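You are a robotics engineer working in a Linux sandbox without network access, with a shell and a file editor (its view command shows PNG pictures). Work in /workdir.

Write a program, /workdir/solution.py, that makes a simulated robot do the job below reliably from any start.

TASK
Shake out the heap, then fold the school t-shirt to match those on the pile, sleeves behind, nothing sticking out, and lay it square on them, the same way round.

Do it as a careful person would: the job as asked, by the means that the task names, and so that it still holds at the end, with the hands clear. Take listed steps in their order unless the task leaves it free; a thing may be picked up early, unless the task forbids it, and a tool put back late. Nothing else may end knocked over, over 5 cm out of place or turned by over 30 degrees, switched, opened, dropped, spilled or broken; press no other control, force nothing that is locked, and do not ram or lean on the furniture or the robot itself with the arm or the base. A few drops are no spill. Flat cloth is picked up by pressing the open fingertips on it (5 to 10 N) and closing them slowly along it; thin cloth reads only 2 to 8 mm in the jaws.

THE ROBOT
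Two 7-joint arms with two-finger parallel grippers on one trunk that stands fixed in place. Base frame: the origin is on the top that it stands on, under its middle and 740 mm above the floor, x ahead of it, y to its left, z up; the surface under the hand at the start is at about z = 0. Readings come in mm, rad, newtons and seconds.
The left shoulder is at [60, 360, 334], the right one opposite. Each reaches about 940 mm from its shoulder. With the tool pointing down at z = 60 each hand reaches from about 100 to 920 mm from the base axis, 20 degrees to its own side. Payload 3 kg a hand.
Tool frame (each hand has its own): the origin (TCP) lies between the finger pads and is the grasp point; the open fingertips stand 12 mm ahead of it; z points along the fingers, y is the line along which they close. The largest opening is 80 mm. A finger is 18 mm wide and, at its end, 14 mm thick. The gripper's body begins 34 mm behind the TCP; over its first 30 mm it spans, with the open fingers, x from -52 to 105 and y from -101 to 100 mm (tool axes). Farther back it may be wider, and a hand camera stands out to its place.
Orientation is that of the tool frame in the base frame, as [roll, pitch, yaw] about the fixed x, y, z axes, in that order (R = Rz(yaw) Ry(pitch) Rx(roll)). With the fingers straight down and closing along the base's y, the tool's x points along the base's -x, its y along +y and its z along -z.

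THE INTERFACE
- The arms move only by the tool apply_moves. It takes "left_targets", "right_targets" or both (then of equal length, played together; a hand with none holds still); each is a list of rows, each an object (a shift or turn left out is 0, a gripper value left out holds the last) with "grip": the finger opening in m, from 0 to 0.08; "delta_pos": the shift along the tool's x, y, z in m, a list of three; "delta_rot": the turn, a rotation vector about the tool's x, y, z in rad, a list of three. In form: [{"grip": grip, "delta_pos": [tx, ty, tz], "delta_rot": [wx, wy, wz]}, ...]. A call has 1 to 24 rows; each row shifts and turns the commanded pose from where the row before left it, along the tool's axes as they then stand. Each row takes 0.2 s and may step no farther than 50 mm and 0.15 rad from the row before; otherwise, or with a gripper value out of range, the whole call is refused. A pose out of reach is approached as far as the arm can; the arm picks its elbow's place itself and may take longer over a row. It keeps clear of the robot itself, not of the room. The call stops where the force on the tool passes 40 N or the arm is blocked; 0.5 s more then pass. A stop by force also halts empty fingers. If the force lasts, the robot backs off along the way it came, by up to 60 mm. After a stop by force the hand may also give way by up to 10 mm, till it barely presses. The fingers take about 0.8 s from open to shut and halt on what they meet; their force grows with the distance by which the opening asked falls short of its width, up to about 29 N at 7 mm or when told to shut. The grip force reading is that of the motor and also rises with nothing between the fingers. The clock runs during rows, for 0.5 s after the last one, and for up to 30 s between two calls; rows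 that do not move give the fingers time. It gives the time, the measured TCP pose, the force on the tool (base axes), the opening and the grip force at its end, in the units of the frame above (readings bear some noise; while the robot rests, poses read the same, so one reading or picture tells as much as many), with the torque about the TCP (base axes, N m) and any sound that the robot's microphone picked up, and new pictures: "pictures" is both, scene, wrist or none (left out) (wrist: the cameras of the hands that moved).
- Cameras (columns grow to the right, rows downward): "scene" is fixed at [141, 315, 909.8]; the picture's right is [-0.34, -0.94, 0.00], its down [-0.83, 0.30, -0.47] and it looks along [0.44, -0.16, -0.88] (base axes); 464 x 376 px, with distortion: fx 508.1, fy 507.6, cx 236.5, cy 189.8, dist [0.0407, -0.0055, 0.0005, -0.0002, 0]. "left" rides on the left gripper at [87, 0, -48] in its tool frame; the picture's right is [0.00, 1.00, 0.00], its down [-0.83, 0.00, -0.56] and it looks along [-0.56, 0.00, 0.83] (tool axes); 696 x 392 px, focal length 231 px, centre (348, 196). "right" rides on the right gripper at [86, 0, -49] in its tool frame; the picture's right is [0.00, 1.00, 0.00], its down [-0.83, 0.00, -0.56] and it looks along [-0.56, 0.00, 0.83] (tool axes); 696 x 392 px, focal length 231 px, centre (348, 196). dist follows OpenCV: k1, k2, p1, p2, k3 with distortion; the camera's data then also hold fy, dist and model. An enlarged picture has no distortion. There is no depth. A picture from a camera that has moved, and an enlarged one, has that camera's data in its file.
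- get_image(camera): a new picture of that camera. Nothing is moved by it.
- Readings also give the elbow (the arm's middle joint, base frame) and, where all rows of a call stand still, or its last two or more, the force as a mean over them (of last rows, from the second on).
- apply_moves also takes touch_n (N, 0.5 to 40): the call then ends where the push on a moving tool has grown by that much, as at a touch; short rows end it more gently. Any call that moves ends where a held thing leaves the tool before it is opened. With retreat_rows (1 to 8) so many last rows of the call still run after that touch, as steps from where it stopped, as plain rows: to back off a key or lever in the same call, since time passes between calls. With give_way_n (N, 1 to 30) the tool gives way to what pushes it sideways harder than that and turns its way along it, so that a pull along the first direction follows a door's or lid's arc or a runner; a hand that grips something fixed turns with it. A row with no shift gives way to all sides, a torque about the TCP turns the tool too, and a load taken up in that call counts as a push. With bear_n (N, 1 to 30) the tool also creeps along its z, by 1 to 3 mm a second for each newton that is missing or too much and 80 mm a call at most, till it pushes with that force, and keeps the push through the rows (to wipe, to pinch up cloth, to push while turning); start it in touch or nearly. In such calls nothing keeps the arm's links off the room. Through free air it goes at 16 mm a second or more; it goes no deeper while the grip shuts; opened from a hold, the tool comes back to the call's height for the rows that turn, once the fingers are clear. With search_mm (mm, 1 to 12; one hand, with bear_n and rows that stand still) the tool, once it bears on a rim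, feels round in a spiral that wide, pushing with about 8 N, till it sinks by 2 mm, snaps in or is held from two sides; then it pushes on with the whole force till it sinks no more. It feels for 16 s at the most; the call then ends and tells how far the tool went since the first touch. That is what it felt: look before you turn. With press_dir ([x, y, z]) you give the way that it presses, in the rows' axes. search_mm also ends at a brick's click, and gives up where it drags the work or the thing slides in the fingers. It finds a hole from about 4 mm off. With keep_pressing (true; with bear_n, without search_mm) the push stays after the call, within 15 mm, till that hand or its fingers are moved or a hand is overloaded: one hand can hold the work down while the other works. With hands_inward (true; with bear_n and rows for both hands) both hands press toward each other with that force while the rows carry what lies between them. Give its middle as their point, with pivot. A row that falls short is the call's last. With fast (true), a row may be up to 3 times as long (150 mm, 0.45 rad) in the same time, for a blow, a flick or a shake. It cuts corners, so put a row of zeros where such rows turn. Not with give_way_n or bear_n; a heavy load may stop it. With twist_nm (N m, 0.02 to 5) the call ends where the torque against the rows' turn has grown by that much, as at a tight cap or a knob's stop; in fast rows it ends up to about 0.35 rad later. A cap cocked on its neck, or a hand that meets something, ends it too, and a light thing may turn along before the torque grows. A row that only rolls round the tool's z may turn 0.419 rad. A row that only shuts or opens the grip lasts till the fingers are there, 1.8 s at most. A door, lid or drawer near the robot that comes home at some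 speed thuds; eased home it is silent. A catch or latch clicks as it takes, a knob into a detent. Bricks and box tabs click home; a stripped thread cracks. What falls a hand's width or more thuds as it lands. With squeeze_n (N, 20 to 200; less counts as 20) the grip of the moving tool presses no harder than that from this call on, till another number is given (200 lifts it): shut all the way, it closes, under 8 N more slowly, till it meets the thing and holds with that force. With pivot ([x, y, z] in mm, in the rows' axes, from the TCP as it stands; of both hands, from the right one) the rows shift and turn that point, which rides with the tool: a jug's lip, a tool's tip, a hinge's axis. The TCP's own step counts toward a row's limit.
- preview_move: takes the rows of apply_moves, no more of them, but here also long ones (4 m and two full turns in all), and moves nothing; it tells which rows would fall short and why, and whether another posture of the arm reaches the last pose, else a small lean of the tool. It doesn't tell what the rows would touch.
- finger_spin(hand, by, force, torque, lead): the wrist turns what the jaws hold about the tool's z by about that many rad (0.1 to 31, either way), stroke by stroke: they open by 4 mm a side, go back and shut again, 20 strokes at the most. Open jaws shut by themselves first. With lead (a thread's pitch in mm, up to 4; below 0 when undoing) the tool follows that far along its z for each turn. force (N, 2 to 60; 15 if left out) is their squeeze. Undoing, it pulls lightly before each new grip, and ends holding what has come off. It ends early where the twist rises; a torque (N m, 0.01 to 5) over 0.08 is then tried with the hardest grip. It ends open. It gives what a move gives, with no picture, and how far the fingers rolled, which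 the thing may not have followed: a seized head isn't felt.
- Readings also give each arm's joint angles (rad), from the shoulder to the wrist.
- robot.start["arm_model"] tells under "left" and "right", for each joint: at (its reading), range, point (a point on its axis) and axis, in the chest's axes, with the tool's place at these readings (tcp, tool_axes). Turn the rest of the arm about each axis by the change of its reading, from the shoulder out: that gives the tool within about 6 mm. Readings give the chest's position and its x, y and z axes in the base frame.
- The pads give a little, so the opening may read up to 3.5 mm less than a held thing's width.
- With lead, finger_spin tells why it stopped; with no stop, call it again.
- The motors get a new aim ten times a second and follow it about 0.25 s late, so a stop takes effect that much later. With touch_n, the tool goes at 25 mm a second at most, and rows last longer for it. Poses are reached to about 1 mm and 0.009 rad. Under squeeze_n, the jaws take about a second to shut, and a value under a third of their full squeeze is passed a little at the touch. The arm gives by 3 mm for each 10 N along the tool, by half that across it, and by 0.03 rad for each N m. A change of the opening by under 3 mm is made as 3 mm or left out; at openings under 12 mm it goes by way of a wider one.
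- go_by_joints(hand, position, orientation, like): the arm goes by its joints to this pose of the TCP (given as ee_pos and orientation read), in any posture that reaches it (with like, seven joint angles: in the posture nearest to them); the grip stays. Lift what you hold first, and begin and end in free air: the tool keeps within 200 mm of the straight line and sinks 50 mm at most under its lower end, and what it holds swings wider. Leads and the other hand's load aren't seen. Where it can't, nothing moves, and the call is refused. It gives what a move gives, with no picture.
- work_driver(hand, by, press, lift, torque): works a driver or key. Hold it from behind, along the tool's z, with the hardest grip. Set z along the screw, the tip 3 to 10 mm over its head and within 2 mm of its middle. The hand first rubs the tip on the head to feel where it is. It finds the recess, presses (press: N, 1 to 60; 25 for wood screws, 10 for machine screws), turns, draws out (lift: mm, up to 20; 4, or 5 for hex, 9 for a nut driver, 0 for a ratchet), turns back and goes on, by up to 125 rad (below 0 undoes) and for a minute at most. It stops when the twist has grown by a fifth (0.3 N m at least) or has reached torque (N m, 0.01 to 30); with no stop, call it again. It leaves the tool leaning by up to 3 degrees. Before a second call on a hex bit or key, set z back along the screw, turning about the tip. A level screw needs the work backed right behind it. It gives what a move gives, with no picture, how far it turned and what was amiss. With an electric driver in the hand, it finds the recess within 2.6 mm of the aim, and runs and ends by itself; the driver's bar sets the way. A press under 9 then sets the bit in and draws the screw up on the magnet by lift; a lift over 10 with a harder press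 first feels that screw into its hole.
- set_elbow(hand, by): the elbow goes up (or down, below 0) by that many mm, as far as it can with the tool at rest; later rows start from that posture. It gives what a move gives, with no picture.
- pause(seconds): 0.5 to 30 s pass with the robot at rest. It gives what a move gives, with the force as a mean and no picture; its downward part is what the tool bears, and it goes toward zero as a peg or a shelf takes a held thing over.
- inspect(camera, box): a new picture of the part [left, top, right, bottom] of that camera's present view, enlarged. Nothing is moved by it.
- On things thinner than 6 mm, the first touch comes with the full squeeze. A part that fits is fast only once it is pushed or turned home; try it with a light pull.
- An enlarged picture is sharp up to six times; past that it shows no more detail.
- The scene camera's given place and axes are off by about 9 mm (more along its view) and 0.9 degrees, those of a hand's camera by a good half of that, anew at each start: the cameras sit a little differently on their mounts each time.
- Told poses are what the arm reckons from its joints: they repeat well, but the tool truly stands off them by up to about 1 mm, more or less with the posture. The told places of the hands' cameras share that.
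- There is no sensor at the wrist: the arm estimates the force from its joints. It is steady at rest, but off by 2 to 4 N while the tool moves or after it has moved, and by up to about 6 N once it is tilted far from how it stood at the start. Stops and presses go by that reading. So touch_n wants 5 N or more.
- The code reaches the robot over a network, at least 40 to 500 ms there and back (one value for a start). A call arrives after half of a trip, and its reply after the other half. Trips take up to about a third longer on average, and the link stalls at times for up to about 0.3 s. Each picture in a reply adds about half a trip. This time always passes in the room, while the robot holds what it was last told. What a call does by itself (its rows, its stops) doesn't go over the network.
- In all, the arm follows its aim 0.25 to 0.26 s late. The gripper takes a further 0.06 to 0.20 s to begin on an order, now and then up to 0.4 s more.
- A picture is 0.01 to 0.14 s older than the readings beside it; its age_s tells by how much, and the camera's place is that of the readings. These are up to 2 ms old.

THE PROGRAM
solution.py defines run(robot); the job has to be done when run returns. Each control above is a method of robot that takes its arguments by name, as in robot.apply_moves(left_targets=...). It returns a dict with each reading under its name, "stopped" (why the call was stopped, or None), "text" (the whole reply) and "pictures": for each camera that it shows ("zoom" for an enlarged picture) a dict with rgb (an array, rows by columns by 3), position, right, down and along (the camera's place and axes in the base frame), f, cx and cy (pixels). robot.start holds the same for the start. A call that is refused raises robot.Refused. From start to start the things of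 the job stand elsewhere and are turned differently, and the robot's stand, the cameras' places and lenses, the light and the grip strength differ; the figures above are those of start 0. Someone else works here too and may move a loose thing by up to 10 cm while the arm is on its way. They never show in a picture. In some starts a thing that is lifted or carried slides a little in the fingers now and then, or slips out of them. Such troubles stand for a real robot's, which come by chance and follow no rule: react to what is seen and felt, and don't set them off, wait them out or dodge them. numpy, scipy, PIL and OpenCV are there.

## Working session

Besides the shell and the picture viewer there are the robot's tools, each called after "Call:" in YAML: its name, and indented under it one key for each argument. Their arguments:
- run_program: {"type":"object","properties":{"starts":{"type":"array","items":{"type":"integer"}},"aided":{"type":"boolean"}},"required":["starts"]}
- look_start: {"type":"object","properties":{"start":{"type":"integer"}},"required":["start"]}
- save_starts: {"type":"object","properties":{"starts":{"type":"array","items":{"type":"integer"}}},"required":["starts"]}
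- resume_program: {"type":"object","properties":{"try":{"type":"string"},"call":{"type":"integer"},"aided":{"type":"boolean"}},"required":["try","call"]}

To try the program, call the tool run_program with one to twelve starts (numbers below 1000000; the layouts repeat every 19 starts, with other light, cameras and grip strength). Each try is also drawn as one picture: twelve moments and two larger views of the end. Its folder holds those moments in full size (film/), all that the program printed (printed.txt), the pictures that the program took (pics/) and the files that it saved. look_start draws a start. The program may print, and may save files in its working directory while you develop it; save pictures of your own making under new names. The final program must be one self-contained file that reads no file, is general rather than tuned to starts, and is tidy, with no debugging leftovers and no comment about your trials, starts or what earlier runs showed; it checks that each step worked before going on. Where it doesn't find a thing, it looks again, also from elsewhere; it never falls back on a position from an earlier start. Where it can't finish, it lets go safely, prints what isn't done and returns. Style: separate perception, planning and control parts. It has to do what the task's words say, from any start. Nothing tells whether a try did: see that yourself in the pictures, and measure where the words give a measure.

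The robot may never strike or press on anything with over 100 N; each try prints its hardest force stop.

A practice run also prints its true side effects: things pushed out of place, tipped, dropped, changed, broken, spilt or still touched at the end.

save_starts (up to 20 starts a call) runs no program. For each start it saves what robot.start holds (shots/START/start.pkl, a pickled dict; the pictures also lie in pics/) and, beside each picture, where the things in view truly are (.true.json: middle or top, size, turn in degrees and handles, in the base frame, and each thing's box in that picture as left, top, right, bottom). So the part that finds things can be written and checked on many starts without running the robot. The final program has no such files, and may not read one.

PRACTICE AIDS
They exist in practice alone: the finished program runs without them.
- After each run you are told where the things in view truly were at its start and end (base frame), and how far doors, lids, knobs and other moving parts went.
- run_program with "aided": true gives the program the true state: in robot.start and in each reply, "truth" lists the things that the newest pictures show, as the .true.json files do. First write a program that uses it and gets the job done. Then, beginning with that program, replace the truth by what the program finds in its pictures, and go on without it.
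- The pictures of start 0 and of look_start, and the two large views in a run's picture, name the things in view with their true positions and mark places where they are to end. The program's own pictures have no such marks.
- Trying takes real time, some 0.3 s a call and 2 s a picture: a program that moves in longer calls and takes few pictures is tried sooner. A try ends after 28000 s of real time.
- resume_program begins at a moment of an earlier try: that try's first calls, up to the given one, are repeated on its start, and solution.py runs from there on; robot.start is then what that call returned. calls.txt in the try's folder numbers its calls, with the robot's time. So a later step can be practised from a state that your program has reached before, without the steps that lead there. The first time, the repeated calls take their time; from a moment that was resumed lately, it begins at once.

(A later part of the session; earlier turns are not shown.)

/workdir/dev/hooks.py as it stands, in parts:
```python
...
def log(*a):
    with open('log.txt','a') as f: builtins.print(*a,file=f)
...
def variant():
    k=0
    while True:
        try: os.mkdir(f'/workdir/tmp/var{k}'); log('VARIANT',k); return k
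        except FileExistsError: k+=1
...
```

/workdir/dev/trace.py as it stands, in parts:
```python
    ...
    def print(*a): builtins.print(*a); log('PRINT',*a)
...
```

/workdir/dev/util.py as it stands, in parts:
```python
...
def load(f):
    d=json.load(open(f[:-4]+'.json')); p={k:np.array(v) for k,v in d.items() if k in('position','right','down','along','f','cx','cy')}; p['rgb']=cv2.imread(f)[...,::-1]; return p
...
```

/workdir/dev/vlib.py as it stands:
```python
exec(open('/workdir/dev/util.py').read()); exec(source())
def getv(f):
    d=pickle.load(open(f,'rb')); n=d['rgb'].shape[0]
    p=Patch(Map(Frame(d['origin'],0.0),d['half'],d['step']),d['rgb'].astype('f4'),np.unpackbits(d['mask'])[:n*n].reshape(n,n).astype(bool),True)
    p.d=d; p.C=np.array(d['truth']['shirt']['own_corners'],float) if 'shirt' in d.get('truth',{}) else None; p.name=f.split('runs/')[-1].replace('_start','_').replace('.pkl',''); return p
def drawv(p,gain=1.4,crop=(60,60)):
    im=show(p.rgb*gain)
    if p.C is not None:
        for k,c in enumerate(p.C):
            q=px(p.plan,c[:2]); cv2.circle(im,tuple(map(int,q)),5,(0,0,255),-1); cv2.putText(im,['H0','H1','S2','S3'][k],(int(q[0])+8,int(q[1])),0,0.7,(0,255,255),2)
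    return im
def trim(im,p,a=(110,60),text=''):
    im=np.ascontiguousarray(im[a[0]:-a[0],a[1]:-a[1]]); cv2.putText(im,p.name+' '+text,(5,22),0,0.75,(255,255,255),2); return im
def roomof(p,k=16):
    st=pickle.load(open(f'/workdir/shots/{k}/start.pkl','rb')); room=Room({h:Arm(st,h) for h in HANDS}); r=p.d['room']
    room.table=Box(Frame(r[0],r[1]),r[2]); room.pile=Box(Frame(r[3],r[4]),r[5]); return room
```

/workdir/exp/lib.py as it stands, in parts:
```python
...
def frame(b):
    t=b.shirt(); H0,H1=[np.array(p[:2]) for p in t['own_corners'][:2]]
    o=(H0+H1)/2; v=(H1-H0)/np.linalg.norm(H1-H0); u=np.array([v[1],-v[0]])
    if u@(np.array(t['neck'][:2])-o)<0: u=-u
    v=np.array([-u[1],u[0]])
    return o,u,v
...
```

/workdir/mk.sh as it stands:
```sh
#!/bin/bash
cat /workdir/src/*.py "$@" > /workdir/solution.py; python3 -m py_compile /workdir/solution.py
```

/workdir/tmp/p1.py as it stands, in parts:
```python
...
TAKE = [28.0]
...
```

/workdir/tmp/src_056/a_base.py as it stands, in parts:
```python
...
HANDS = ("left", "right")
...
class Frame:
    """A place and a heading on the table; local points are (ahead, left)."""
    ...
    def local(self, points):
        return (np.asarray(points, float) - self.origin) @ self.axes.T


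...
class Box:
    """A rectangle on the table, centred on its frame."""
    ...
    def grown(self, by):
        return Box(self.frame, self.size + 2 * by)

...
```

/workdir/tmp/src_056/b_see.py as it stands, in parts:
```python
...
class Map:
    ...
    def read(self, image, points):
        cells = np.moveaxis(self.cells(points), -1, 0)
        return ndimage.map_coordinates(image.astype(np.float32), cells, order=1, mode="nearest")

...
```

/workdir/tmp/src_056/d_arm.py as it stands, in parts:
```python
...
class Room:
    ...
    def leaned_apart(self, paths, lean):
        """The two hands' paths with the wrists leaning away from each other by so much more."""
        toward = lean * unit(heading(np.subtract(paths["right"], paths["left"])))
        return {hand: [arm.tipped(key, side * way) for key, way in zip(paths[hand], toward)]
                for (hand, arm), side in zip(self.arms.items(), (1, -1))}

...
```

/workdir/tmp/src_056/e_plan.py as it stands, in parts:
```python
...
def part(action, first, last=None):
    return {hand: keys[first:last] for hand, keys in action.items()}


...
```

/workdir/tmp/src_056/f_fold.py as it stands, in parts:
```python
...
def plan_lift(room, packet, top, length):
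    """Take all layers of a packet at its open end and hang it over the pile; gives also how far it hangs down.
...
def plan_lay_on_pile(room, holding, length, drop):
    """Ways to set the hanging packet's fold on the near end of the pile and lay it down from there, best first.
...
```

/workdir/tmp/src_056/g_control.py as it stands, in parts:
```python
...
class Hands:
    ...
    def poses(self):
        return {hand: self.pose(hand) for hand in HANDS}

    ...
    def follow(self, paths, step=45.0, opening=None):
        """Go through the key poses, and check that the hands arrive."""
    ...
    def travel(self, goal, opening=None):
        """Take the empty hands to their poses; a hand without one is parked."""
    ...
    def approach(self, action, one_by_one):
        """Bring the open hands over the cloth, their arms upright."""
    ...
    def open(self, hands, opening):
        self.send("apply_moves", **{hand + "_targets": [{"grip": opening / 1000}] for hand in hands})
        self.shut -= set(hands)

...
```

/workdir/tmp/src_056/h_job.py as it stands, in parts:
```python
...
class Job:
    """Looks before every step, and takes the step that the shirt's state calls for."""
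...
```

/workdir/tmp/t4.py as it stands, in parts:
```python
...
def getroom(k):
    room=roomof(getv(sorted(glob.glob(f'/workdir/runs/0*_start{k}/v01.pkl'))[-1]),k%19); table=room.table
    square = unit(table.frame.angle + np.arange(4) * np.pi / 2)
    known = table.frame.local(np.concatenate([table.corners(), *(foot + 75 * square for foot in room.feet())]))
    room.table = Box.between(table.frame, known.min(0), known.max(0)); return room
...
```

```bash
cd /workdir; cat > tmp/mkrooms.py <<'E'
exec(open('/workdir/tmp/t4.py').read().split("if __name__")[0])
out={}
for k in (0,2,3,4,5,6,7,8,9,10,12,13,14,15,16,17,18):
    room=getroom(k); out[k]=(room.table.frame.origin,room.table.frame.angle,room.table.size,room.pile.frame.origin,room.pile.frame.angle,room.pile.size)
    print(k,room.pile.frame.origin,round(room.pile.frame.angle,2))
pickle.dump(out,open('/workdir/tmp/rooms.pkl','wb'))
E
python tmp/mkrooms.py
cat > exp/e46.py <<'E'
import re
def main(spy):
    v=variant(); rooms=pickle.load(open('/workdir/tmp/rooms.pkl','rb')); keys=list(rooms)
    job=Job(spy); H=job.hands; room=job.room; rng=np.random.default_rng(v)
    def short(paths,step):
        rows=H.rows(paths,step); t=spy.r.preview_move(**{h+'_targets':r[:24] for h,r in rows.items()})['text']
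        m=re.findall(r'(left|right) hand would fall short: row ([\d, ]+) \(row \d+: ([^;]*); short by ([\d.]+)',t)
        return f"n{len(rows['left'])}:"+(','.join(f"{a[0]}{b.split(',')[0]}x{b.count(',')+1}{'M' if 'other arm' in c else 'R'}{float(d):.0f}" for a,b,c,d in m) or ('ok' if 'fall short' not in t else t))
    for i in range(3):
        k=keys[(3*v+i)%17]; r=rooms[k]; room.table=Box(Frame(r[0],r[1]),r[2]).grown(10); room.pile=Box(Frame(r[3],r[4]),r[5])
        pk=Box(Frame(np.array([rng.uniform(430,480),rng.uniform(-20,70)]),rng.uniform(-.1,.15)),np.array([222,rng.uniform(176,194)]))
        plan=plan_lift(room,pk,222,428); log('CASE',k,pk.frame.origin,plan and round(plan[0]))
        if not plan: continue
        _,action,drop=plan
        try:
            H.approach(action,True); H.follow(part(action,4,6),32)
            res={}
            for lean in (0,.13,.26,.39):
                for step in (32,20): res[lean,step]=short(room.leaned_apart(part(action,6),lean),step)
            log('  TRANSFER',res)
            ok=[q for q in res if res[q].endswith('ok')]
            lean,step=(ok[0] if v<6 else ([q for q in ok if q[0]>=.26]+ok)[0]) if ok else (.26,20); log('  TAKE',lean,step)
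            H.follow(room.leaned_apart(part(action,6),lean),step); log('  Q',*[np.round(H.reading[h+'_joint angles'],1) for h in HANDS])
            ways=plan_lay_on_pile(room,H.poses(),222,drop)
            res=[short(part(w,0,-2),30) for w in ways]
            log('  LAY',*[f"\n     heel {room.pile.frame.local(w['left'][0][:2])[0]+111:.0f} L{np.round(w['left'][0][4:],2).tolist()} R{np.round(w['right'][0][4:],2).tolist()} {q}" for w,q in zip(ways,res)])
            ok=[w for w,q in zip(ways,res) if q.endswith('ok')]
            if ok: H.follow(part(ok[0],0,1),30); log('  REST',short(part(ok[0],1,-2),24)); H.follow(part(ok[0],1),24); log('  SUCCESS')
        except Trouble as t: log('  TROUBLE',t)
        H.travel({})
E
rm -rf tmp/var[0-9]*; ./mk.sh dev/hooks.py dev/trace.py exp/e46.py
```

```text
0 [ 312.4 -459.1] -0.15
2 [ 313.4 -306.9] -0.23
3 [ 286.6 -308.6] 0.29
4 [ 297.9 -291.2] 0.34
5 [ 342.2 -381. ] -0.06
6 [ 351.1 -396.2] 0.23
7 [ 306.7 -317.7] 0.12
8 [ 304.9 -488.5] 0.45
9 [ 335.8 -366. ] -0.02
10 [ 322.  -321.1] -0.05
12 [ 300.6 -491.1] -0.16
13 [ 298.7 -345.6] -0.25
14 [ 316.7 -438. ] -0.5
15 [ 305.4 -519.7] 0.18
16 [ 314.2 -458.8] -0.13
17 [ 265.3 -522.2] -0.13
18 [ 313.  -416.7] 0.11
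```

Call:
run_program:
  starts: [76,78,79,80,81,82,83,84,85,86,88,89]
  aided: true

```text
start 76: the program ran to its end; ended at 97 s after 88 calls; force stops 0; side effects: none; picture: runs/057_start76/film.png
truly, at the start (base frame, mm): blue school t-shirt middle [548.0, 330.0, 32.0], its own corners (two of the hem, then the upper outer ends) [[473.0, 358.0, 1.0], [543.0, 336.0, 1.0], [553.0, 220.0, 1.0], [528.0, 423.0, 1.0]], the middle of its top edge [615.0, 276.0, 5.0], 21% lying open; dial middle [800.0, -140.0, 208.0], turned to 0.0 degrees (shut 0.0, open 355.0); kitchen timer middle [800.0, -140.0, 177.0], turned 0.0 degrees
truly, at the end (base frame, mm): blue school t-shirt middle [548.0, 330.0, 32.0], its own corners (two of the hem, then the upper outer ends) [[473.0, 358.0, 1.0], [543.0, 336.0, 1.0], [553.0, 220.0, 1.0], [528.0, 423.0, 1.0]], the middle of its top edge [615.0, 276.0, 5.0], 21% lying open; folded school t-shirt middle [316.0, -461.0, 39.0], turned -98.0 degrees; laundry board middle [314.0, -458.0, 4.0], turned -100.0 degrees
truly, parts that move: dial turns from 0 (shut) to 355 (open) degrees: 0 at the start, 0 to 0 on the way, 0 at the end

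start 78: the program ran to its end; ended at 118 s after 57 calls; force stops 6, the hardest at 48 N; side effects: none; picture: runs/057_start78/film.png
truly, at the start (base frame, mm): blue school t-shirt middle [411.0, 501.0, 32.0], its own corners (two of the hem, then the upper outer ends) [[340.0, 465.0, 1.0], [403.0, 501.0, 1.0], [496.0, 430.0, 1.0], [330.0, 549.0, 1.0]], the middle of its top edge [497.0, 514.0, 5.0], 20% lying open; dial middle [750.0, 10.0, 208.0], turned to 0.0 degrees (shut 0.0, open 355.0); kitchen timer middle [750.0, 10.0, 177.0], turned 0.0 degrees; empty can middle [920.0, 50.0, 219.0], turned 0.0 degrees; kitchen scale middle [780.0, -250.0, 169.0], turned 0.0 degrees
truly, at the end (base frame, mm): blue school t-shirt middle [411.0, 501.0, 32.0], its own corners (two of the hem, then the upper outer ends) [[340.0, 465.0, 1.0], [403.0, 501.0, 1.0], [496.0, 430.0, 1.0], [330.0, 549.0, 1.0]], the middle of its top edge [497.0, 514.0, 5.0], 20% lying open
truly, parts that move: dial turns from 0 (shut) to 355 (open) degrees: 0 at the start, 0 to 0 on the way, 0 at the end; gadget drawer slides from 0 (shut) to 390 (open) mm: 0 at the start, 0 to 0 on the way, 0 at the end; kitchen scale tare button slides from 0 (shut) to 2 (open) mm: -0 at the start, -0 to -0 on the way, -0 at the end

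start 79: the program ran to its end; ended at 73 s after 74 calls; force stops 0; side effects: none; picture: runs/057_start79/film.png
truly, at the start (base frame, mm): blue school t-shirt middle [470.0, 476.0, 32.0], its own corners (two of the hem, then the upper outer ends) [[391.0, 471.0, 1.0], [463.0, 480.0, 1.0], [521.0, 379.0, 1.0], [414.0, 552.0, 1.0]], the middle of its top edge [554.0, 455.0, 5.0], 21% lying open; dial middle [750.0, 10.0, 208.0], turned to 0.0 degrees (shut 0.0, open 355.0); kitchen timer middle [750.0, 10.0, 177.0], turned 0.0 degrees; kitchen scale middle [780.0, -250.0, 169.0], turned 0.0 degrees; empty can middle [920.0, 50.0, 219.0], turned 0.0 degrees
truly, at the end (base frame, mm): blue school t-shirt middle [470.0, 476.0, 32.0], its own corners (two of the hem, then the upper outer ends) [[391.0, 471.0, 1.0], [463.0, 480.0, 1.0], [521.0, 379.0, 1.0], [414.0, 552.0, 1.0]], the middle of its top edge [554.0, 455.0, 5.0], 21% lying open
truly, parts that move: dial turns from 0 (shut) to 355 (open) degrees: 0 at the start, 0 to 0 on the way, 0 at the end; gadget drawer slides from 0 (shut) to 390 (open) mm: 0 at the start, 0 to 0 on the way, 0 at the end; kitchen scale tare button slides from 0 (shut) to 2 (open) mm: -0 at the start, -0 to -0 on the way, -0 at the end

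start 80: the program ran to its end; ended at 74 s after 89 calls; force stops 1, the hardest at 40 N; side effects: none; picture: runs/057_start80/film.png
truly, at the start (base frame, mm): blue school t-shirt middle [471.0, 475.0, 32.0], its own corners (two of the hem, then the upper outer ends) [[393.0, 460.0, 1.0], [464.0, 478.0, 1.0], [534.0, 385.0, 1.0], [406.0, 544.0, 1.0]], the middle of its top edge [557.0, 465.0, 5.0], 21% lying open; dial middle [750.0, 10.0, 208.0], turned to 0.0 degrees (shut 0.0, open 355.0); kitchen timer middle [750.0, 10.0, 177.0], turned 0.0 degrees; empty can middle [920.0, 50.0, 219.0], turned 0.0 degrees; kitchen scale middle [780.0, -250.0, 169.0], turned 0.0 degrees
truly, at the end (base frame, mm): blue school t-shirt middle [471.0, 475.0, 32.0], its own corners (two of the hem, then the upper outer ends) [[393.0, 460.0, 1.0], [464.0, 478.0, 1.0], [534.0, 385.0, 1.0], [406.0, 544.0, 1.0]], the middle of its top edge [557.0, 465.0, 5.0], 21% lying open
truly, parts that move: dial turns from 0 (shut) to 355 (open) degrees: 0 at the start, 0 to 0 on the way, 0 at the end; gadget drawer slides from 0 (shut) to 390 (open) mm: 0 at the start, 0 to 0 on the way, 0 at the end; kitchen scale tare button slides from 0 (shut) to 2 (open) mm: -0 at the start, -0 to -0 on the way, -0 at the end

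start 81: the program ran to its end; ended at 100 s after 132 calls; force stops 0; side effects: none; picture: runs/057_start81/film.png
truly, at the start (base frame, mm): blue school t-shirt middle [471.0, 402.0, 32.0], its own corners (two of the hem, then the upper outer ends) [[399.0, 368.0, 1.0], [463.0, 402.0, 1.0], [553.0, 328.0, 1.0], [391.0, 453.0, 1.0]], the middle of its top edge [557.0, 412.0, 5.0], 20% lying open; dial middle [800.0, -90.0, 208.0], turned to 0.0 degrees (shut 0.0, open 355.0); kitchen timer middle [800.0, -90.0, 177.0], turned 0.0 degrees
truly, at the end (base frame, mm): blue school t-shirt middle [471.0, 402.0, 32.0], its own corners (two of the hem, then the upper outer ends) [[399.0, 368.0, 1.0], [463.0, 402.0, 1.0], [553.0, 328.0, 1.0], [391.0, 453.0, 1.0]], the middle of its top edge [557.0, 412.0, 5.0], 20% lying open; folded school t-shirt middle [342.0, -382.0, 39.0], turned -94.0 degrees
truly, parts that move: dial turns from 0 (shut) to 355 (open) degrees: 0 at the start, 0 to 0 on the way, 0 at the end; gadget drawer slides from 0 (shut) to 390 (open) mm: 0 at the start, 0 to 0 on the way, 0 at the end; kitchen scale tare button slides from 0 (shut) to 2 (open) mm: -0 at the start, -0 to -0 on the way, -0 at the end

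start 82: the program ran to its end; ended at 64 s after 81 calls; force stops 0; side effects: none; picture: runs/057_start82/film.png
truly, at the start (base frame, mm): blue school t-shirt middle [551.0, 421.0, 32.0], its own corners (two of the hem, then the upper outer ends) [[474.0, 437.0, 1.0], [546.0, 426.0, 1.0], [574.0, 313.0, 1.0], [518.0, 509.0, 1.0]], the middle of its top edge [627.0, 378.0, 5.0], 21% lying open; dial middle [800.0, -90.0, 208.0], turned to 0.0 degrees (shut 0.0, open 355.0); kitchen timer middle [800.0, -90.0, 177.0], turned 0.0 degrees
truly, at the end (base frame, mm): blue school t-shirt middle [551.0, 421.0, 32.0], its own corners (two of the hem, then the upper outer ends) [[474.0, 437.0, 1.0], [546.0, 426.0, 1.0], [574.0, 313.0, 1.0], [518.0, 509.0, 1.0]], the middle of its top edge [627.0, 378.0, 5.0], 21% lying open; folded school t-shirt middle [353.0, -395.0, 39.0], turned -77.0 degrees; folded school t-shirt middle [352.0, -386.0, 18.0], turned -80.0 degrees; laundry board middle [349.0, -393.0, 4.0], turned -78.0 degrees
truly, parts that move: dial turns from 0 (shut) to 355 (open) degrees: 0 at the start, 0 to 0 on the way, 0 at the end

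start 83: the program ran to its end; ended at 112 s after 131 calls; force stops 0; side effects: none; picture: runs/057_start83/film.png
truly, at the start (base frame, mm): blue school t-shirt middle [474.0, 451.0, 32.0], its own corners (two of the hem, then the upper outer ends) [[396.0, 439.0, 1.0], [467.0, 454.0, 1.0], [533.0, 358.0, 1.0], [412.0, 523.0, 1.0]], the middle of its top edge [560.0, 437.0, 5.0], 20% lying open; dial middle [750.0, -40.0, 208.0], turned to 0.0 degrees (shut 0.0, open 355.0); kitchen timer middle [750.0, -40.0, 177.0], turned 0.0 degrees; empty can middle [920.0, 0.0, 219.0], turned 0.0 degrees; kitchen scale middle [780.0, -300.0, 169.0], turned 0.0 degrees
truly, at the end (base frame, mm): blue school t-shirt middle [474.0, 451.0, 32.0], its own corners (two of the hem, then the upper outer ends) [[396.0, 439.0, 1.0], [467.0, 454.0, 1.0], [533.0, 358.0, 1.0], [412.0, 523.0, 1.0]], the middle of its top edge [560.0, 437.0, 5.0], 20% lying open
truly, parts that move: dial turns from 0 (shut) to 355 (open) degrees: 0 at the start, 0 to 0 on the way, 0 at the end; gadget drawer slides from 0 (shut) to 390 (open) mm: 0 at the start, 0 to 0 on the way, 0 at the end; kitchen scale tare button slides from 0 (shut) to 2 (open) mm: -0 at the start, -0 to -0 on the way, -0 at the end

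start 84: the program ran to its end; ended at 78 s after 88 calls; force stops 0; side effects: none; picture: runs/057_start84/film.png
truly, at the start (base frame, mm): blue school t-shirt middle [502.0, 271.0, 32.0], its own corners (two of the hem, then the upper outer ends) [[423.0, 277.0, 1.0], [496.0, 275.0, 1.0], [538.0, 166.0, 1.0], [459.0, 354.0, 1.0]], the middle of its top edge [582.0, 237.0, 5.0], 21% lying open; dial middle [750.0, -190.0, 208.0], turned to 0.0 degrees (shut 0.0, open 355.0); kitchen timer middle [750.0, -190.0, 177.0], turned 0.0 degrees; empty can middle [920.0, -150.0, 219.0], turned 0.0 degrees
truly, at the end (base frame, mm): blue school t-shirt middle [502.0, 271.0, 32.0], its own corners (two of the hem, then the upper outer ends) [[423.0, 277.0, 1.0], [496.0, 275.0, 1.0], [538.0, 166.0, 1.0], [459.0, 354.0, 1.0]], the middle of its top edge [582.0, 237.0, 5.0], 21% lying open; folded school t-shirt middle [306.0, -486.0, 39.0], turned -64.0 degrees; folded school t-shirt middle [303.0, -486.0, 18.0], turned -67.0 degrees; laundry board middle [302.0, -485.0, 4.0], turned -65.0 degrees
truly, parts that move: dial turns from 0 (shut) to 355 (open) degrees: 0 at the start, 0 to 0 on the way, 0 at the end

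start 85: the program ran to its end; ended at 29 s after 43 calls; force stops 0; side effects: none; picture: runs/057_start85/film.png
truly, at the start (base frame, mm): blue school t-shirt middle [543.0, 378.0, 32.0], its own corners (two of the hem, then the upper outer ends) [[465.0, 365.0, 1.0], [536.0, 381.0, 1.0], [603.0, 286.0, 1.0], [480.0, 449.0, 1.0]], the middle of its top edge [629.0, 365.0, 5.0], 21% lying open; dial middle [800.0, -90.0, 208.0], turned to 0.0 degrees (shut 0.0, open 355.0); kitchen timer middle [800.0, -90.0, 177.0], turned 0.0 degrees; empty can middle [970.0, -50.0, 219.0], turned 0.0 degrees
truly, at the end (base frame, mm): blue school t-shirt middle [543.0, 378.0, 32.0], its own corners (two of the hem, then the upper outer ends) [[465.0, 365.0, 1.0], [536.0, 381.0, 1.0], [603.0, 286.0, 1.0], [480.0, 449.0, 1.0]], the middle of its top edge [629.0, 365.0, 5.0], 21% lying open
truly, parts that move: dial turns from 0 (shut) to 355 (open) degrees: 0 at the start, 0 to 0 on the way, 0 at the end

start 86: the program ran to its end; ended at 147 s after 132 calls; force stops 0; side effects: none; picture: runs/057_start86/film.png
truly, at the start (base frame, mm): blue school t-shirt middle [490.0, 439.0, 32.0], its own corners (two of the hem, then the upper outer ends) [[414.0, 462.0, 1.0], [485.0, 444.0, 1.0], [502.0, 329.0, 1.0], [465.0, 530.0, 1.0]], the middle of its top edge [561.0, 388.0, 5.0], 21% lying open; dial middle [800.0, -40.0, 208.0], turned to 0.0 degrees (shut 0.0, open 355.0); kitchen timer middle [800.0, -40.0, 177.0], turned 0.0 degrees; empty can middle [970.0, 0.0, 219.0], turned 0.0 degrees
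truly, at the end (base frame, mm): blue school t-shirt middle [490.0, 439.0, 32.0], its own corners (two of the hem, then the upper outer ends) [[414.0, 462.0, 1.0], [485.0, 444.0, 1.0], [502.0, 329.0, 1.0], [465.0, 530.0, 1.0]], the middle of its top edge [561.0, 388.0, 5.0], 21% lying open
truly, parts that move: dial turns from 0 (shut) to 355 (open) degrees: 0 at the start, 0 to 0 on the way, 0 at the end; gadget drawer slides from 0 (shut) to 390 (open) mm: 0 at the start, 0 to 0 on the way, 0 at the end

start 88: the program ran to its end; ended at 103 s after 120 calls; force stops 0; side effects: none; picture: runs/057_start88/film.png
truly, at the start (base frame, mm): blue school t-shirt middle [495.0, 309.0, 32.0], its own corners (two of the hem, then the upper outer ends) [[416.0, 304.0, 1.0], [488.0, 313.0, 1.0], [545.0, 211.0, 1.0], [439.0, 385.0, 1.0]], the middle of its top edge [579.0, 287.0, 5.0], 20% lying open; dial middle [750.0, -190.0, 208.0], turned to 0.0 degrees (shut 0.0, open 355.0); kitchen timer middle [750.0, -190.0, 177.0], turned 0.0 degrees; empty can middle [920.0, -150.0, 219.0], turned 0.0 degrees
truly, at the end (base frame, mm): blue school t-shirt middle [495.0, 309.0, 32.0], its own corners (two of the hem, then the upper outer ends) [[416.0, 304.0, 1.0], [488.0, 313.0, 1.0], [545.0, 211.0, 1.0], [439.0, 385.0, 1.0]], the middle of its top edge [579.0, 287.0, 5.0], 20% lying open; folded school t-shirt middle [302.0, -493.0, 39.0], turned -99.0 degrees; laundry board middle [300.0, -489.0, 4.0], turned -101.0 degrees
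truly, parts that move: dial turns from 0 (shut) to 355 (open) degrees: 0 at the start, 0 to 0 on the way, 0 at the end; gadget drawer slides from 0 (shut) to 390 (open) mm: 0 at the start, 0 to 0 on the way, 0 at the end

start 89: the program ran to its end; ended at 103 s after 91 calls; force stops 0; side effects: none; picture: runs/057_start89/film.png
truly, at the start (base frame, mm): blue school t-shirt middle [479.0, 456.0, 32.0], its own corners (two of the hem, then the upper outer ends) [[400.0, 466.0, 1.0], [473.0, 461.0, 1.0], [510.0, 351.0, 1.0], [438.0, 542.0, 1.0]], the middle of its top edge [557.0, 419.0, 5.0], 20% lying open; dial middle [750.0, -40.0, 208.0], turned to 0.0 degrees (shut 0.0, open 355.0); kitchen timer middle [750.0, -40.0, 177.0], turned 0.0 degrees; empty can middle [920.0, 0.0, 219.0], turned 0.0 degrees
truly, at the end (base frame, mm): blue school t-shirt middle [479.0, 456.0, 32.0], its own corners (two of the hem, then the upper outer ends) [[400.0, 466.0, 1.0], [473.0, 461.0, 1.0], [510.0, 351.0, 1.0], [438.0, 542.0, 1.0]], the middle of its top edge [557.0, 419.0, 5.0], 20% lying open
truly, parts that move: dial turns from 0 (shut) to 355 (open) degrees: 0 at the start, 0 to 0 on the way, 0 at the end; gadget drawer slides from 0 (shut) to 390 (open) mm: 0 at the start, 0 to 0 on the way, 0 at the end
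```

```bash
cd /workdir; grep -hE "CASE|TRANSFER|TAKE|SUCCESS|TROUBLE|REST|Error" runs/057_*/log.txt | sed "s/'//g" | cut -c1-230
```

```text
CASE 18 [436.4  24.9] 51
  TRANSFER {(0, 32): n10:ok, (0, 20): n16:ok, (0.13, 32): n10:ok, (0.13, 20): n16:ok, (0.26, 32): n10:ok, (0.26, 20): n16:ok, (0.39, 32): n10:ok, (0.39, 20): n16:ok}
  TAKE 0.26 32
  REST n10:ok
  SUCCESS
CASE 0 [437.4  63.5] 51
  TRANSFER {(0, 32): n12:ok, (0, 20): n19:ok, (0.13, 32): n12:ok, (0.13, 20): n19:ok, (0.26, 32): n12:ok, (0.26, 20): n19:ok, (0.39, 32): n12:ok, (0.39, 20): n19:ok}
  TAKE 0.26 32
  REST n10:ok
  SUCCESS
CASE 2 [477.4  36. ] None
CASE 14 [477.2  26. ] 53
  TROUBLE stopped in row 7 (right hand): the force on the tool passed its limit at 40 N (the readings are from after the stop); the commanded pose is now the measured one
CASE 15 [460.4  13.9] 39
  TRANSFER {(0, 32): n12:l8x1M22, (0, 20): n19:l12x1M11, (0.13, 32): n12:ok, (0.13, 20): n19:ok, (0.26, 32): n12:ok, (0.26, 20): n19:ok, (0.39, 32): n12:ok, (0.39, 20): n19:ok}
  TAKE 0.13 32
  REST n10:ok
  SUCCESS
CASE 16 [473.6  29. ] 50
  TROUBLE stopped in row 7 (right hand): the force on the tool passed its limit at 48 N (the readings are from after the stop); the commanded pose is now the measured one
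CASE 15 [477.8  -1.3] None
CASE 16 [455.6  -7.8] 50
  TRANSFER {(0, 32): n11:ok, (0, 20): n17:ok, (0.13, 32): n11:ok, (0.13, 20): n17:ok, (0.26, 32): n11:ok, (0.26, 20): n17:ok, (0.39, 32): n11:ok, (0.39, 20): n17:ok}
  TAKE 0.26 32
  REST n10:ok
  SUCCESS
CASE 17 [451.3  66.1] 37
  TRANSFER {(0, 32): n14:ok, (0, 20): n22:ok, (0.13, 32): n14:ok, (0.13, 20): n22:ok, (0.26, 32): n14:ok, (0.26, 20): n22:ok, (0.39, 32): n14:ok, (0.39, 20): n22:ok}
  TAKE 0.26 32
  REST n16:ok
  SUCCESS
CASE 12 [473.5   5.8] None
CASE 13 [465.8  62.4] 31
  TRANSFER {(0, 32): n10:ok, (0, 20): n16:ok, (0.13, 32): n10:ok, (0.13, 20): n16:ok, (0.26, 32): n10:ok, (0.26, 20): n16:ok, (0.39, 32): n10:ok, (0.39, 20): n16:ok}
  TAKE 0.26 32
  REST n10:ok
  SUCCESS
CASE 14 [431.3  19.4] 54
  TRANSFER {(0, 32): n11:ok, (0, 20): n17:ok, (0.13, 32): n11:ok, (0.13, 20): n17:ok, (0.26, 32): n11:ok, (0.26, 20): n17:ok, (0.39, 32): n11:ok, (0.39, 20): n17:ok}
  TAKE 0.26 32
  REST n10:ok
  SUCCESS
CASE 4 [455.6  65.5] 41
  TRANSFER {(0, 32): n9:ok, (0, 20): n14:ok, (0.13, 32): n9:ok, (0.13, 20): n14:ok, (0.26, 32): n9:ok, (0.26, 20): n14:ok, (0.39, 32): n9:ok, (0.39, 20): n14:ok}
  TAKE 0 32
  REST n13:ok
  SUCCESS
CASE 5 [445.6  18.1] 53
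  TRANSFER {(0, 32): n9:ok, (0, 20): n15:ok, (0.13, 32): n9:ok, (0.13, 20): n15:ok, (0.26, 32): n9:ok, (0.26, 20): n15:ok, (0.39, 32): n9:ok, (0.39, 20): n15:ok}
  TAKE 0 32
  REST n12:ok
  SUCCESS
CASE 6 [457.5 -17.5] 51
  TRANSFER {(0, 32): n9:l9x1M11, (0, 20): n14:l14x1M11, (0.13, 32): n9:ok, (0.13, 20): n14:ok, (0.26, 32): n9:ok, (0.26, 20): n14:ok, (0.39, 32): n9:ok, (0.39, 20): n14:ok}
  TAKE 0.13 32
  REST n10:ok
  SUCCESS
CASE 7 [443.1   6.9] 52
  TRANSFER {(0, 32): n8:ok, (0, 20): n13:ok, (0.13, 32): n8:ok, (0.13, 20): n13:ok, (0.26, 32): n8:ok, (0.26, 20): n13:ok, (0.39, 32): n8:ok, (0.39, 20): n13:ok}
  TAKE 0 32
  REST n10:ok
  SUCCESS
CASE 8 [460.   45.6] 34
  TRANSFER {(0, 32): n12:l7x1M22, (0, 20): n19:l11x2M11, (0.13, 32): n12:ok, (0.13, 20): n19:ok, (0.26, 32): n12:ok, (0.26, 20): n19:ok, (0.39, 32): n12:ok, (0.39, 20): n19:ok}
  TAKE 0.13 32
  REST n10:l10x1M13,r8x1M13
  TROUBLE stopped in row 1 (left hand): the arm was blocked (forearm on the other arm); the commanded pose is now the measured one
CASE 5 [461.3  60.7] 51
  TRANSFER {(0, 32): n10:ok, (0, 20): n16:ok, (0.13, 32): n10:ok, (0.13, 20): n16:ok, (0.26, 32): n10:ok, (0.26, 20): n16:ok, (0.39, 32): n10:ok, (0.39, 20): n16:ok}
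  TAKE 0.26 32
  REST n11:ok
  SUCCESS
CASE 6 [445.   58.6] 51
  TRANSFER {(0, 32): n10:ok, (0, 20): n16:ok, (0.13, 32): n10:ok, (0.13, 20): n16:ok, (0.26, 32): n10:ok, (0.26, 20): n16:ok, (0.39, 32): n10:ok, (0.39, 20): n16:ok}
  TAKE 0.26 32
  REST n10:ok
  SUCCESS
CASE 7 [469.9  22.1] 33
  TRANSFER {(0, 32): n9:l7x1M11, (0, 20): n13:l10x1M11, (0.13, 32): n9:ok, (0.13, 20): n13:ok, (0.26, 32): n9:ok, (0.26, 20): n13:ok, (0.39, 32): n9:ok, (0.39, 20): n13:ok}
  TAKE 0.26 32
  REST n10:ok
  SUCCESS
CASE 17 [470.3  52.7] None
CASE 18 [432.7  14.5] 51
  TRANSFER {(0, 32): n10:ok, (0, 20): n16:ok, (0.13, 32): n10:ok, (0.13, 20): n16:ok, (0.26, 32): n10:ok, (0.26, 20): n16:ok, (0.39, 32): n10:ok, (0.39, 20): n16:ok}
  TAKE 0 32
  REST n10:ok
  SUCCESS
CASE 0 [432.4  69.9] 51
  TRANSFER {(0, 32): n12:ok, (0, 20): n19:ok, (0.13, 32): n12:ok, (0.13, 20): n19:ok, (0.26, 32): n12:ok, (0.26, 20): n19:ok, (0.39, 32): n12:ok, (0.39, 20): n19:ok}
  TAKE 0 32
  REST n10:ok
  SUCCESS
CASE 2 [456.9  10.9] 28
  TRANSFER {(0, 32): n8:ok, (0, 20): n13:ok, (0.13, 32): n8:ok, (0.13, 20): n13:ok, (0.26, 32): n8:ok, (0.26, 20): n13:ok, (0.39, 32): n8:ok, (0.39, 20): n13:ok}
  TAKE 0.26 32
  REST n10:ok
  SUCCESS
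CASE 3 [479.4  36.9] None
CASE 4 [464.   -8.9] None
CASE 10 [434.3   1.3] 54
  TRANSFER {(0, 32): n8:ok, (0, 20): n12:ok, (0.13, 32): n8:ok, (0.13, 20): n12:ok, (0.26, 32): n8:ok, (0.26, 20): n12:ok, (0.39, 32): n8:ok, (0.39, 20): n12:ok}
  TAKE 0 32
  REST n10:ok
  SUCCESS
CASE 12 [434.7  19. ] 54
  TRANSFER {(0, 32): n12:l10x1M22, (0, 20): n18:l14x1M11, (0.13, 32): n12:ok, (0.13, 20): n18:ok, (0.26, 32): n12:ok, (0.26, 20): n18:ok, (0.39, 32): n12:ok, (0.39, 20): n18:ok}
  TAKE 0.13 32
  REST n11:ok
  SUCCESS
CASE 13 [466.7  -9.8] 39
  TRANSFER {(0, 32): n9:l9x1M11, (0, 20): n14:l14x1M10, (0.13, 32): n9:ok, (0.13, 20): n14:ok, (0.26, 32): n9:ok, (0.26, 20): n14:ok, (0.39, 32): n9:ok, (0.39, 20): n14:ok}
  TAKE 0.13 32
  REST n10:ok
  SUCCESS
CASE 8 [446.3  68.9] 48
  TRANSFER {(0, 32): n13:ok, (0, 20): n20:ok, (0.13, 32): n13:ok, (0.13, 20): n20:ok, (0.26, 32): n13:ok, (0.26, 20): n20:ok, (0.39, 32): n13:ok, (0.39, 20): n20:ok}
  TAKE 0.26 32
  REST n10:ok
  SUCCESS
CASE 9 [473.5  15.2] 52
  TRANSFER {(0, 32): n9:ok, (0, 20): n14:ok, (0.13, 32): n9:ok, (0.13, 20): n14:ok, (0.26, 32): n9:ok, (0.26, 20): n14:ok, (0.39, 32): n9:ok, (0.39, 20): n14:ok}
  TAKE 0.26 32
  REST n12:ok
  SUCCESS
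CASE 10 [435.3  23.1] 54
  TRANSFER {(0, 32): n8:ok, (0, 20): n13:ok, (0.13, 32): n8:ok, (0.13, 20): n13:ok, (0.26, 32): n8:ok, (0.26, 20): n13:ok, (0.39, 32): n8:ok, (0.39, 20): n13:ok}
  TAKE 0.26 32
  REST n10:ok
  SUCCESS
CASE 0 [461.8   4.3] 51
  TRANSFER {(0, 32): n11:ok, (0, 20): n17:ok, (0.13, 32): n11:ok, (0.13, 20): n17:ok, (0.26, 32): n11:ok, (0.26, 20): n17:ok, (0.39, 32): n11:ok, (0.39, 20): n17:ok}
  TAKE 0 32
  REST n10:ok
  SUCCESS
CASE 2 [470.7  62.1] None
CASE 3 [457.2  64.2] 42
  TRANSFER {(0, 32): n9:l8x1M22, (0, 20): n15:l12x1M11, (0.13, 32): n9:ok, (0.13, 20): n15:ok, (0.26, 32): n9:ok, (0.26, 20): n15:ok, (0.39, 32): n9:ok, (0.39, 20): n15:ok}
  TAKE 0.13 32
  TROUBLE a hand fell short of its way
```

```bash
cd /workdir; grep -h -A75 "CASE 8 \[460" runs/057_*/log.txt | cut -c1-250 | head -60; echo; grep -h -A45 "CASE 3 \[457" runs/057_*/log.txt | cut -c1-330; echo; cat runs/057_*/log.txt | awk '/CASE/{c=$2} /TAKE/{t=$2} /LAY/{n=0;f=-1;tot=0} /heel/{n++; if($NF ~ /ok/){tot++; if(f<0){f=n; l=$0}}} /REST/{print c,t,"first",f,"of",n,"ok",tot,l}'
```

```text
CASE 8 [460.   45.6] 34
#8 apply  t=40/31 l:[536 110 179] F[-1  1  1] w79.9 q r:[ 351 -603  419] F[ 0  0 -1] w79.9 q 
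#9 apply  t=46/34 l:[536 108  98] F[-1 -2  1] w79.9 q r:[528 -25  99] F[0 0 1] w79.9 q 
#10 apply  t=48/36 l:[429 -65 255] F[-1 -1  0] w79.9 q r:[ 443 -194  255] F[-1  1  0] w79.9 q 
  TRANSFER {(0, 32): 'n12:l7x1M22', (0, 20): 'n19:l11x2M11', (0.13, 32): 'n12:ok', (0.13, 20): 'n19:ok', (0.26, 32): 'n12:ok', (0.26, 20): 'n19:ok', (0.39, 32): 'n12:ok', (0.39, 20): 'n19:ok'}
  TAKE 0.13 32
#11 apply  t=53/40 l:[ 295 -420  255] F[0 0 1] w79.9 q r:[ 352 -539  254] F[0 0 1] w79.9 q 
  Q [ 0.9  0.9  0.5  1.2 -0.1  0.9  0.1] [-0.6 -0.4 -0.   2.7  0.1  1.1 -2.7]
   plan_lay_on_pile 0.4s 18
  LAY 
     heel 8 L[-0.45, -0.75] R[0.39, 0.08] n17:l14x1M7 
     heel 8 L[-0.45, -0.75] R[0.2, 0.04] n17:l16x1M10,r16x1M10 
     heel 8 L[-0.64, -0.69] R[0.0, 0.0] n13:ok 
     heel 8 L[-0.64, -0.69] R[0.2, 0.04] n13:r12x1M9 
     heel 8 L[-0.64, -0.69] R[0.39, 0.08] n13:ok 
     heel 22 L[-0.43, -0.76] R[0.39, 0.1] n16:ok 
     heel 22 L[-0.63, -0.7] R[0.19, 0.05] n17:ok 
     heel 22 L[-0.63, -0.7] R[0.39, 0.1] n17:l14x4M23 
     heel 22 L[-0.36, -0.52] R[0.19, 0.05] n12:r10x2M16 
     heel 22 L[-0.63, -0.7] R[0.0, 0.0] n17:l14x1M13 
     heel 36 L[-0.61, -0.71] R[0.38, 0.12] n17:ok 
     heel 36 L[-0.35, -0.52] R[0.38, 0.12] n11:l7x5M16 
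     heel 36 L[-0.61, -0.71] R[0.19, 0.06] n17:ok 
     heel 36 L[-0.81, -0.66] R[0.0, 0.0] n18:l16x1M13 
     heel 36 L[-0.81, -0.66] R[0.19, 0.06] n18:ok 
     heel 36 L[-0.81, -0.66] R[0.38, 0.12] n18:ok 
     heel 36 L[-0.35, -0.52] R[0.19, 0.06] n11:r10x1M11 
     heel 36 L[-0.55, -0.47] R[0.0, 0.0] n12:l4x2M4,r11x1M20
#12 apply  t=58/49 l:[ 184 -475  248] F[0 2 0] w79.9 q r:[ 240 -593  248] F[-1  1  0] w79.9 q 
  REST n10:l10x1M13,r8x1M13
#13 apply  t=60/51 l:[ 188 -475  253] F[0 0 1] w79.9 q r:[ 240 -593  248] F[0 1 0] w79.9 q stopped in row 1 (left hand): the arm was blocked (forearm on the other arm); the commanded pose is now the measured one
  TROUBLE stopped in row 1 (left hand): the arm was blocked (forearm on the other arm); the commanded pose is now the measured one
#14 apply  t=60/52 l:[ 188 -476  253] F[-1  0  1] w79.9 q[ 0.8  1.1  0.9  1.1  0.1  0.7 -0.3] r:[ 240 -593  248] F[0 1 0] w79.9 q[-0.8 -0.7 -0.1  3.  -0.1  0.9 -2.9]  left hand out of reach, approached as far as the arm can: row 1 (row 1: the arm wou
#15 apply  t=61/53 l:[ 188 -476  253] F[-1  0  1] w79.9 q[ 0.8  1.1  0.9  1.1  0.1  0.7 -0.3] r:[ 240 -593  248] F[0 1 0] w79.9 q[-0.8 -0.7 -0.1  3.  -0.1  0.9 -2.9]  left hand out of reach, approached as far as the arm can: row 1 (row 1: the arm wou
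#16 apply  t=62/54 l:[ 193 -422  253] F[1 0 1] w79.9 q[ 0.8  0.8  0.8  1.5  0.3  0.6 -0.2] stopped in row 3 (left hand): the arm was blocked (arm near the other arm); the commanded pose is now the measured one left hand out of reach, approached as fa
#17 apply  t=63/54 r:[ 240 -593  248] F[0 1 0] w79.9 q stopped in row 1 (left hand): the arm was blocked (arm near the other arm); the commanded pose is now the measured one
#18 apply  t=64/55 l:[ 195 -423  255] F[0 1 0] w79.9 q[ 0.8  0.8  0.8  1.5  0.3  0.6 -0.2] r:[ 240 -593  248] F[0 1 0] w79.9 q[-0.8 -0.7 -0.1  3.  -0.1  0.9 -2.9]  left hand out of reach, approached as far as the arm can: row 1 (row 1: the arm would 
Traceback (most recent call last):
  File "solution.py", line 1835, in run
    try: (globals().get('main') or _run)(spy)
         ~~~~~~~~~~~~~~~~~~~~~~~~~~~~~~~^^^^^
  File "solution.py", line 1867, in main
    H.travel({})
    ~~~~~~~~^^^^
  File "solution.py", line 1286, in travel
    return self.follow(self.room.route(self.poses(), goal, wary=attempt > 0), opening=opening)
           ~~~~~~~~~~~^^^^^^^^^^^^^^^^^^^^^^^^^^^^^^^^^^^^^^^^^^^^^^^^^^^^^^^^^^^^^^^^^^^^^^^^
  File "solution.py", line 1246, in follow
    raise Trouble(reply["stopped"] or "a hand fell short of its way")
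<run_path>.Trouble: a hand fell short of its way

END

CASE 3 [457.2  64.2] 42
#10 apply  t=54/40 l:[520 138 178] F[-1 -1  1] w80.0 q r:[ 350 -604  420] F[1 0 0] w80.0 q 
#11 apply  t=60/44 l:[522 139  98] F[-1  1  0] w80.0 q r:[532   7  99] F[0 0 1] w80.0 q 
#12 apply  t=64/45 l:[419  12 256] F[0 0 0] w80.0 q r:[ 440 -120  256] F[1 1 1] w80.0 q 
  TRANSFER {(0, 32): 'n9:l8x1M22', (0, 20): 'n15:l12x1M11', (0.13, 32): 'n9:ok', (0.13, 20): 'n15:ok', (0.26, 32): 'n9:ok', (0.26, 20): 'n15:ok', (0.39, 32): 'n9:ok', (0.39, 20): 'n15:ok'}
  TAKE 0.13 32
#13 apply  t=70/50 l:[ 287 -240  255] F[0 2 0] w80.0 q r:[ 326 -367  254] F[2 0 1] w80.0 q 
  Q [ 0.4  0.4  0.8  2.  -0.4  0.6  0.2] [-0.2 -0.8 -0.   3.   0.3  1.1 -2.2]
   plan_lay_on_pile 0.6s 27
  LAY 
     heel 8 L[-0.7, -0.77] R[0.82, -0.29] n22:l11x1M6 
     heel 8 L[-0.5, -0.8] R[0.72, 0.01] n15:l5x1M10 
     heel 8 L[-0.7, -0.77] R[0.72, 0.01] n22:ok 
     heel 8 L[-0.67, -0.52] R[0.71, -0.46] n19:l8x3M11 
     heel 8 L[-0.5, -0.8] R[0.61, -0.16] n15:l5x2M6 
     heel 8 L[-0.3, -0.82] R[0.47, 0.17] n15:ok 
     heel 8 L[-0.5, -0.8] R[0.0, 0.0] n15:l15x1M18 
     heel 22 L[-0.66, -0.54] R[0.62, -0.13] n17:l7x1M10 
     heel 8 L[-0.3, -0.82] R[0.11, 0.17] n15:l5x3M10 
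     heel 22 L[-0.66, -0.54] R[0.72, 0.04] n13:l4x2M9 
     heel 22 L[-0.66, -0.54] R[0.0, 0.0] n17:l7x2M13 
     heel 22 L[-0.48, -0.81] R[0.72, 0.04] n16:ok 
     heel 22 L[-0.46, -0.56] R[0.1, 0.17] n12:l4x1M25 
     heel 8 L[-0.3, -0.82] R[0.0, 0.0] n15:r15x1M10 
     heel 22 L[-0.28, -0.83] R[0.2, 0.35] n15:l7x1M12 
     heel 22 L[-0.46, -0.56] R[0.0, 0.0] n12:l4x1M23 
     heel 36 L[-0.65, -0.55] R[0.09, 0.18] n17:ok 
     heel 36 L[-0.45, -0.57] R[0.19, 0.35] n13:l4x2M5 
     heel 36 L[-0.65, -0.55] R[0.19, 0.35] n17:l8x1M5 
     heel 22 L[-0.26, -0.58] R[0.1, 0.17] n12:l4x1M23 
     heel 36 L[-0.65, -0.55] R[0.0, 0.0] n17:ok 
     heel 36 L[-0.45, -0.57] R[0.09, 0.18] n13:l5x1M10 
     heel 22 L[-0.26, -0.58] R[0.0, 0.0] n12:l4x1M20 
     heel 36 L[-0.25, -0.58] R[0.19, 0.35] n12:l5x1M10 
     heel 36 L[-0.45, -0.57] R[0.0, 0.0] n13:l5x2M17 
     heel 36 L[-0.25, -0.58] R[0.09, 0.18] n12:l5x2M10 
     heel 36 L[-0.25, -0.58] R[0.0, 0.0] n12:r12x1M8
#14 apply  t=86/67 l:[ 196 -267  250] F[ 0 -1 -1] w80.0 q[ 0.   0.8  1.3  2.2 -0.1  0.3 -0.3] r:[ 228 -398  250] F[1 1 0] w80.0 q[-0.1 -0.7 -0.1  2.9 -0.   1.6 -2. ]  left hand out of reach, approached as far as the arm can: row 10 (row 10: the arm would meet the other arm; short by 7.0 mm and 0.052 rad)
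  TROUBLE a hand fell short of its way
#15 go_by ['hand'] t=89/68 l:[ 196 -266  250] F[ 0 -1 -1] w80.0 q 
#16 apply  t=91/69 l:[ 197 -266  250] F[ 1 -1 -1] w80.0 q[ 0.5  0.3  0.9  2.1  0.9  0.4 -1. ] r:[ 228 -397  250] F[2 2 0] w80.0 q[-0.1 -0.7 -0.1  2.9 -0.   1.6 -2.1]  left hand out of reach, approached as far as the arm can: row 2 (row 2: the arm would meet the other arm; short by 0.0 mm and 0.14 rad)
#17 apply  t=92/70 l:[ 196 -266  250] F[ 1 -1 -1] w80.0 q[ 0.5  0.3  0.9  2.1  0.9  0.4 -1. ] r:[ 228 -397  250] F[1 2 0] w80.0 q[-0.1 -0.7 -0.1  2.9 -0.   1.6 -2.1]  left hand out of reach, approached as far as the arm can: row 1 (row 1: the arm would meet the other arm; short by 0.0 mm and 0.14 rad)
#18 apply  t=96/72 l:[295 -58 250] F[-1 -1  1] w80.0 q 
#19 apply  t=98/73 r:[ 210 -445  250] F[2 1 0] w80.0 q 
#20 apply  t=103/76 l:[350 604 418] F[-1 -2 -1] w80.0 q r:[ 350 -606  420] F[2 1 1] w80.0 q 
END

18 0.26 first 1 of 27 ok 13      heel 8 L[-0.52, -0.9] R[0.29, 0.28] n14:ok 
0 0.26 first 1 of 27 ok 19      heel 8 L[-0.35, -0.77] R[0.25, 0.31] n12:ok 
15 0.13 first 1 of 18 ok 14      heel 36 L[-0.19, -0.6] R[0.18, 0.09] n13:ok 
16 0.26 first 1 of 27 ok 21      heel 8 L[-0.36, -0.77] R[0.13, 0.15] n12:ok 
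17 0.26 first 1 of 12 ok 12      heel 36 L[0.07, -0.87] R[0.0, 0.0] n15:ok 
13 0.26 first 1 of 27 ok 27      heel 22 L[-0.35, -0.2] R[0.85, -0.01] n15:ok 
14 0.26 first 1 of 27 ok 27      heel 8 L[-0.21, -0.64] R[0.85, -0.05] n16:ok 
4 0 first 1 of 27 ok 26      heel 8 L[-0.49, -0.53] R[0.0, 0.0] n16:ok 
5 0 first 1 of 27 ok 23      heel 8 L[-0.28, -0.41] R[0.0, 0.0] n12:ok 
6 0.13 first 15 of 27 ok 3      heel 22 L[-0.18, -0.61] R[0.27, 0.29] n12:ok 
7 0 first 2 of 27 ok 20      heel 8 L[-0.34, -0.63] R[0.8, -0.3] n15:ok 
8 0.13 first 3 of 18 ok 8      heel 8 L[-0.64, -0.69] R[0.0, 0.0] n13:ok 
5 0.26 first 1 of 27 ok 18      heel 8 L[-0.28, -0.41] R[0.15, 0.37] n12:ok 
6 0.26 first 1 of 27 ok 20      heel 8 L[-0.59, -0.61] R[0.14, 0.14] n12:ok 
7 0.26 first 4 of 27 ok 1      heel 8 L[-0.54, -0.65] R[0.79, -0.3] n20:ok 
18 0 first 1 of 27 ok 15      heel 8 L[-0.32, -0.88] R[0.29, 0.27] n13:ok 
0 0 first 1 of 27 ok 17      heel 8 L[-0.35, -0.77] R[0.25, 0.31] n12:ok 
2 0.26 first 1 of 27 ok 27      heel 8 L[-0.17, -0.1] R[0.81, 0.24] n15:ok 
10 0 first 1 of 27 ok 27      heel 8 L[-0.57, -0.19] R[0.84, -0.1] n16:ok 
12 0.13 first 1 of 27 ok 22      heel 8 L[0.11, -0.87] R[0.28, 0.28] n15:ok 
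13 0.13 first 1 of 24 ok 20      heel 22 L[-0.35, -0.2] R[0.85, 0.01] n15:ok 
8 0.26 first 2 of 15 ok 9      heel 8 L[-0.45, -0.75] R[0.39, 0.08] n14:ok 
9 0.26 first 1 of 27 ok 22      heel 8 L[-0.49, -0.45] R[0.0, 0.0] n13:ok 
10 0.26 first 1 of 27 ok 25      heel 8 L[-0.48, -0.47] R[0.85, -0.08] n16:ok 
0 0 first 1 of 27 ok 22      heel 8 L[-0.35, -0.77] R[0.25, 0.31] n12:ok 
```

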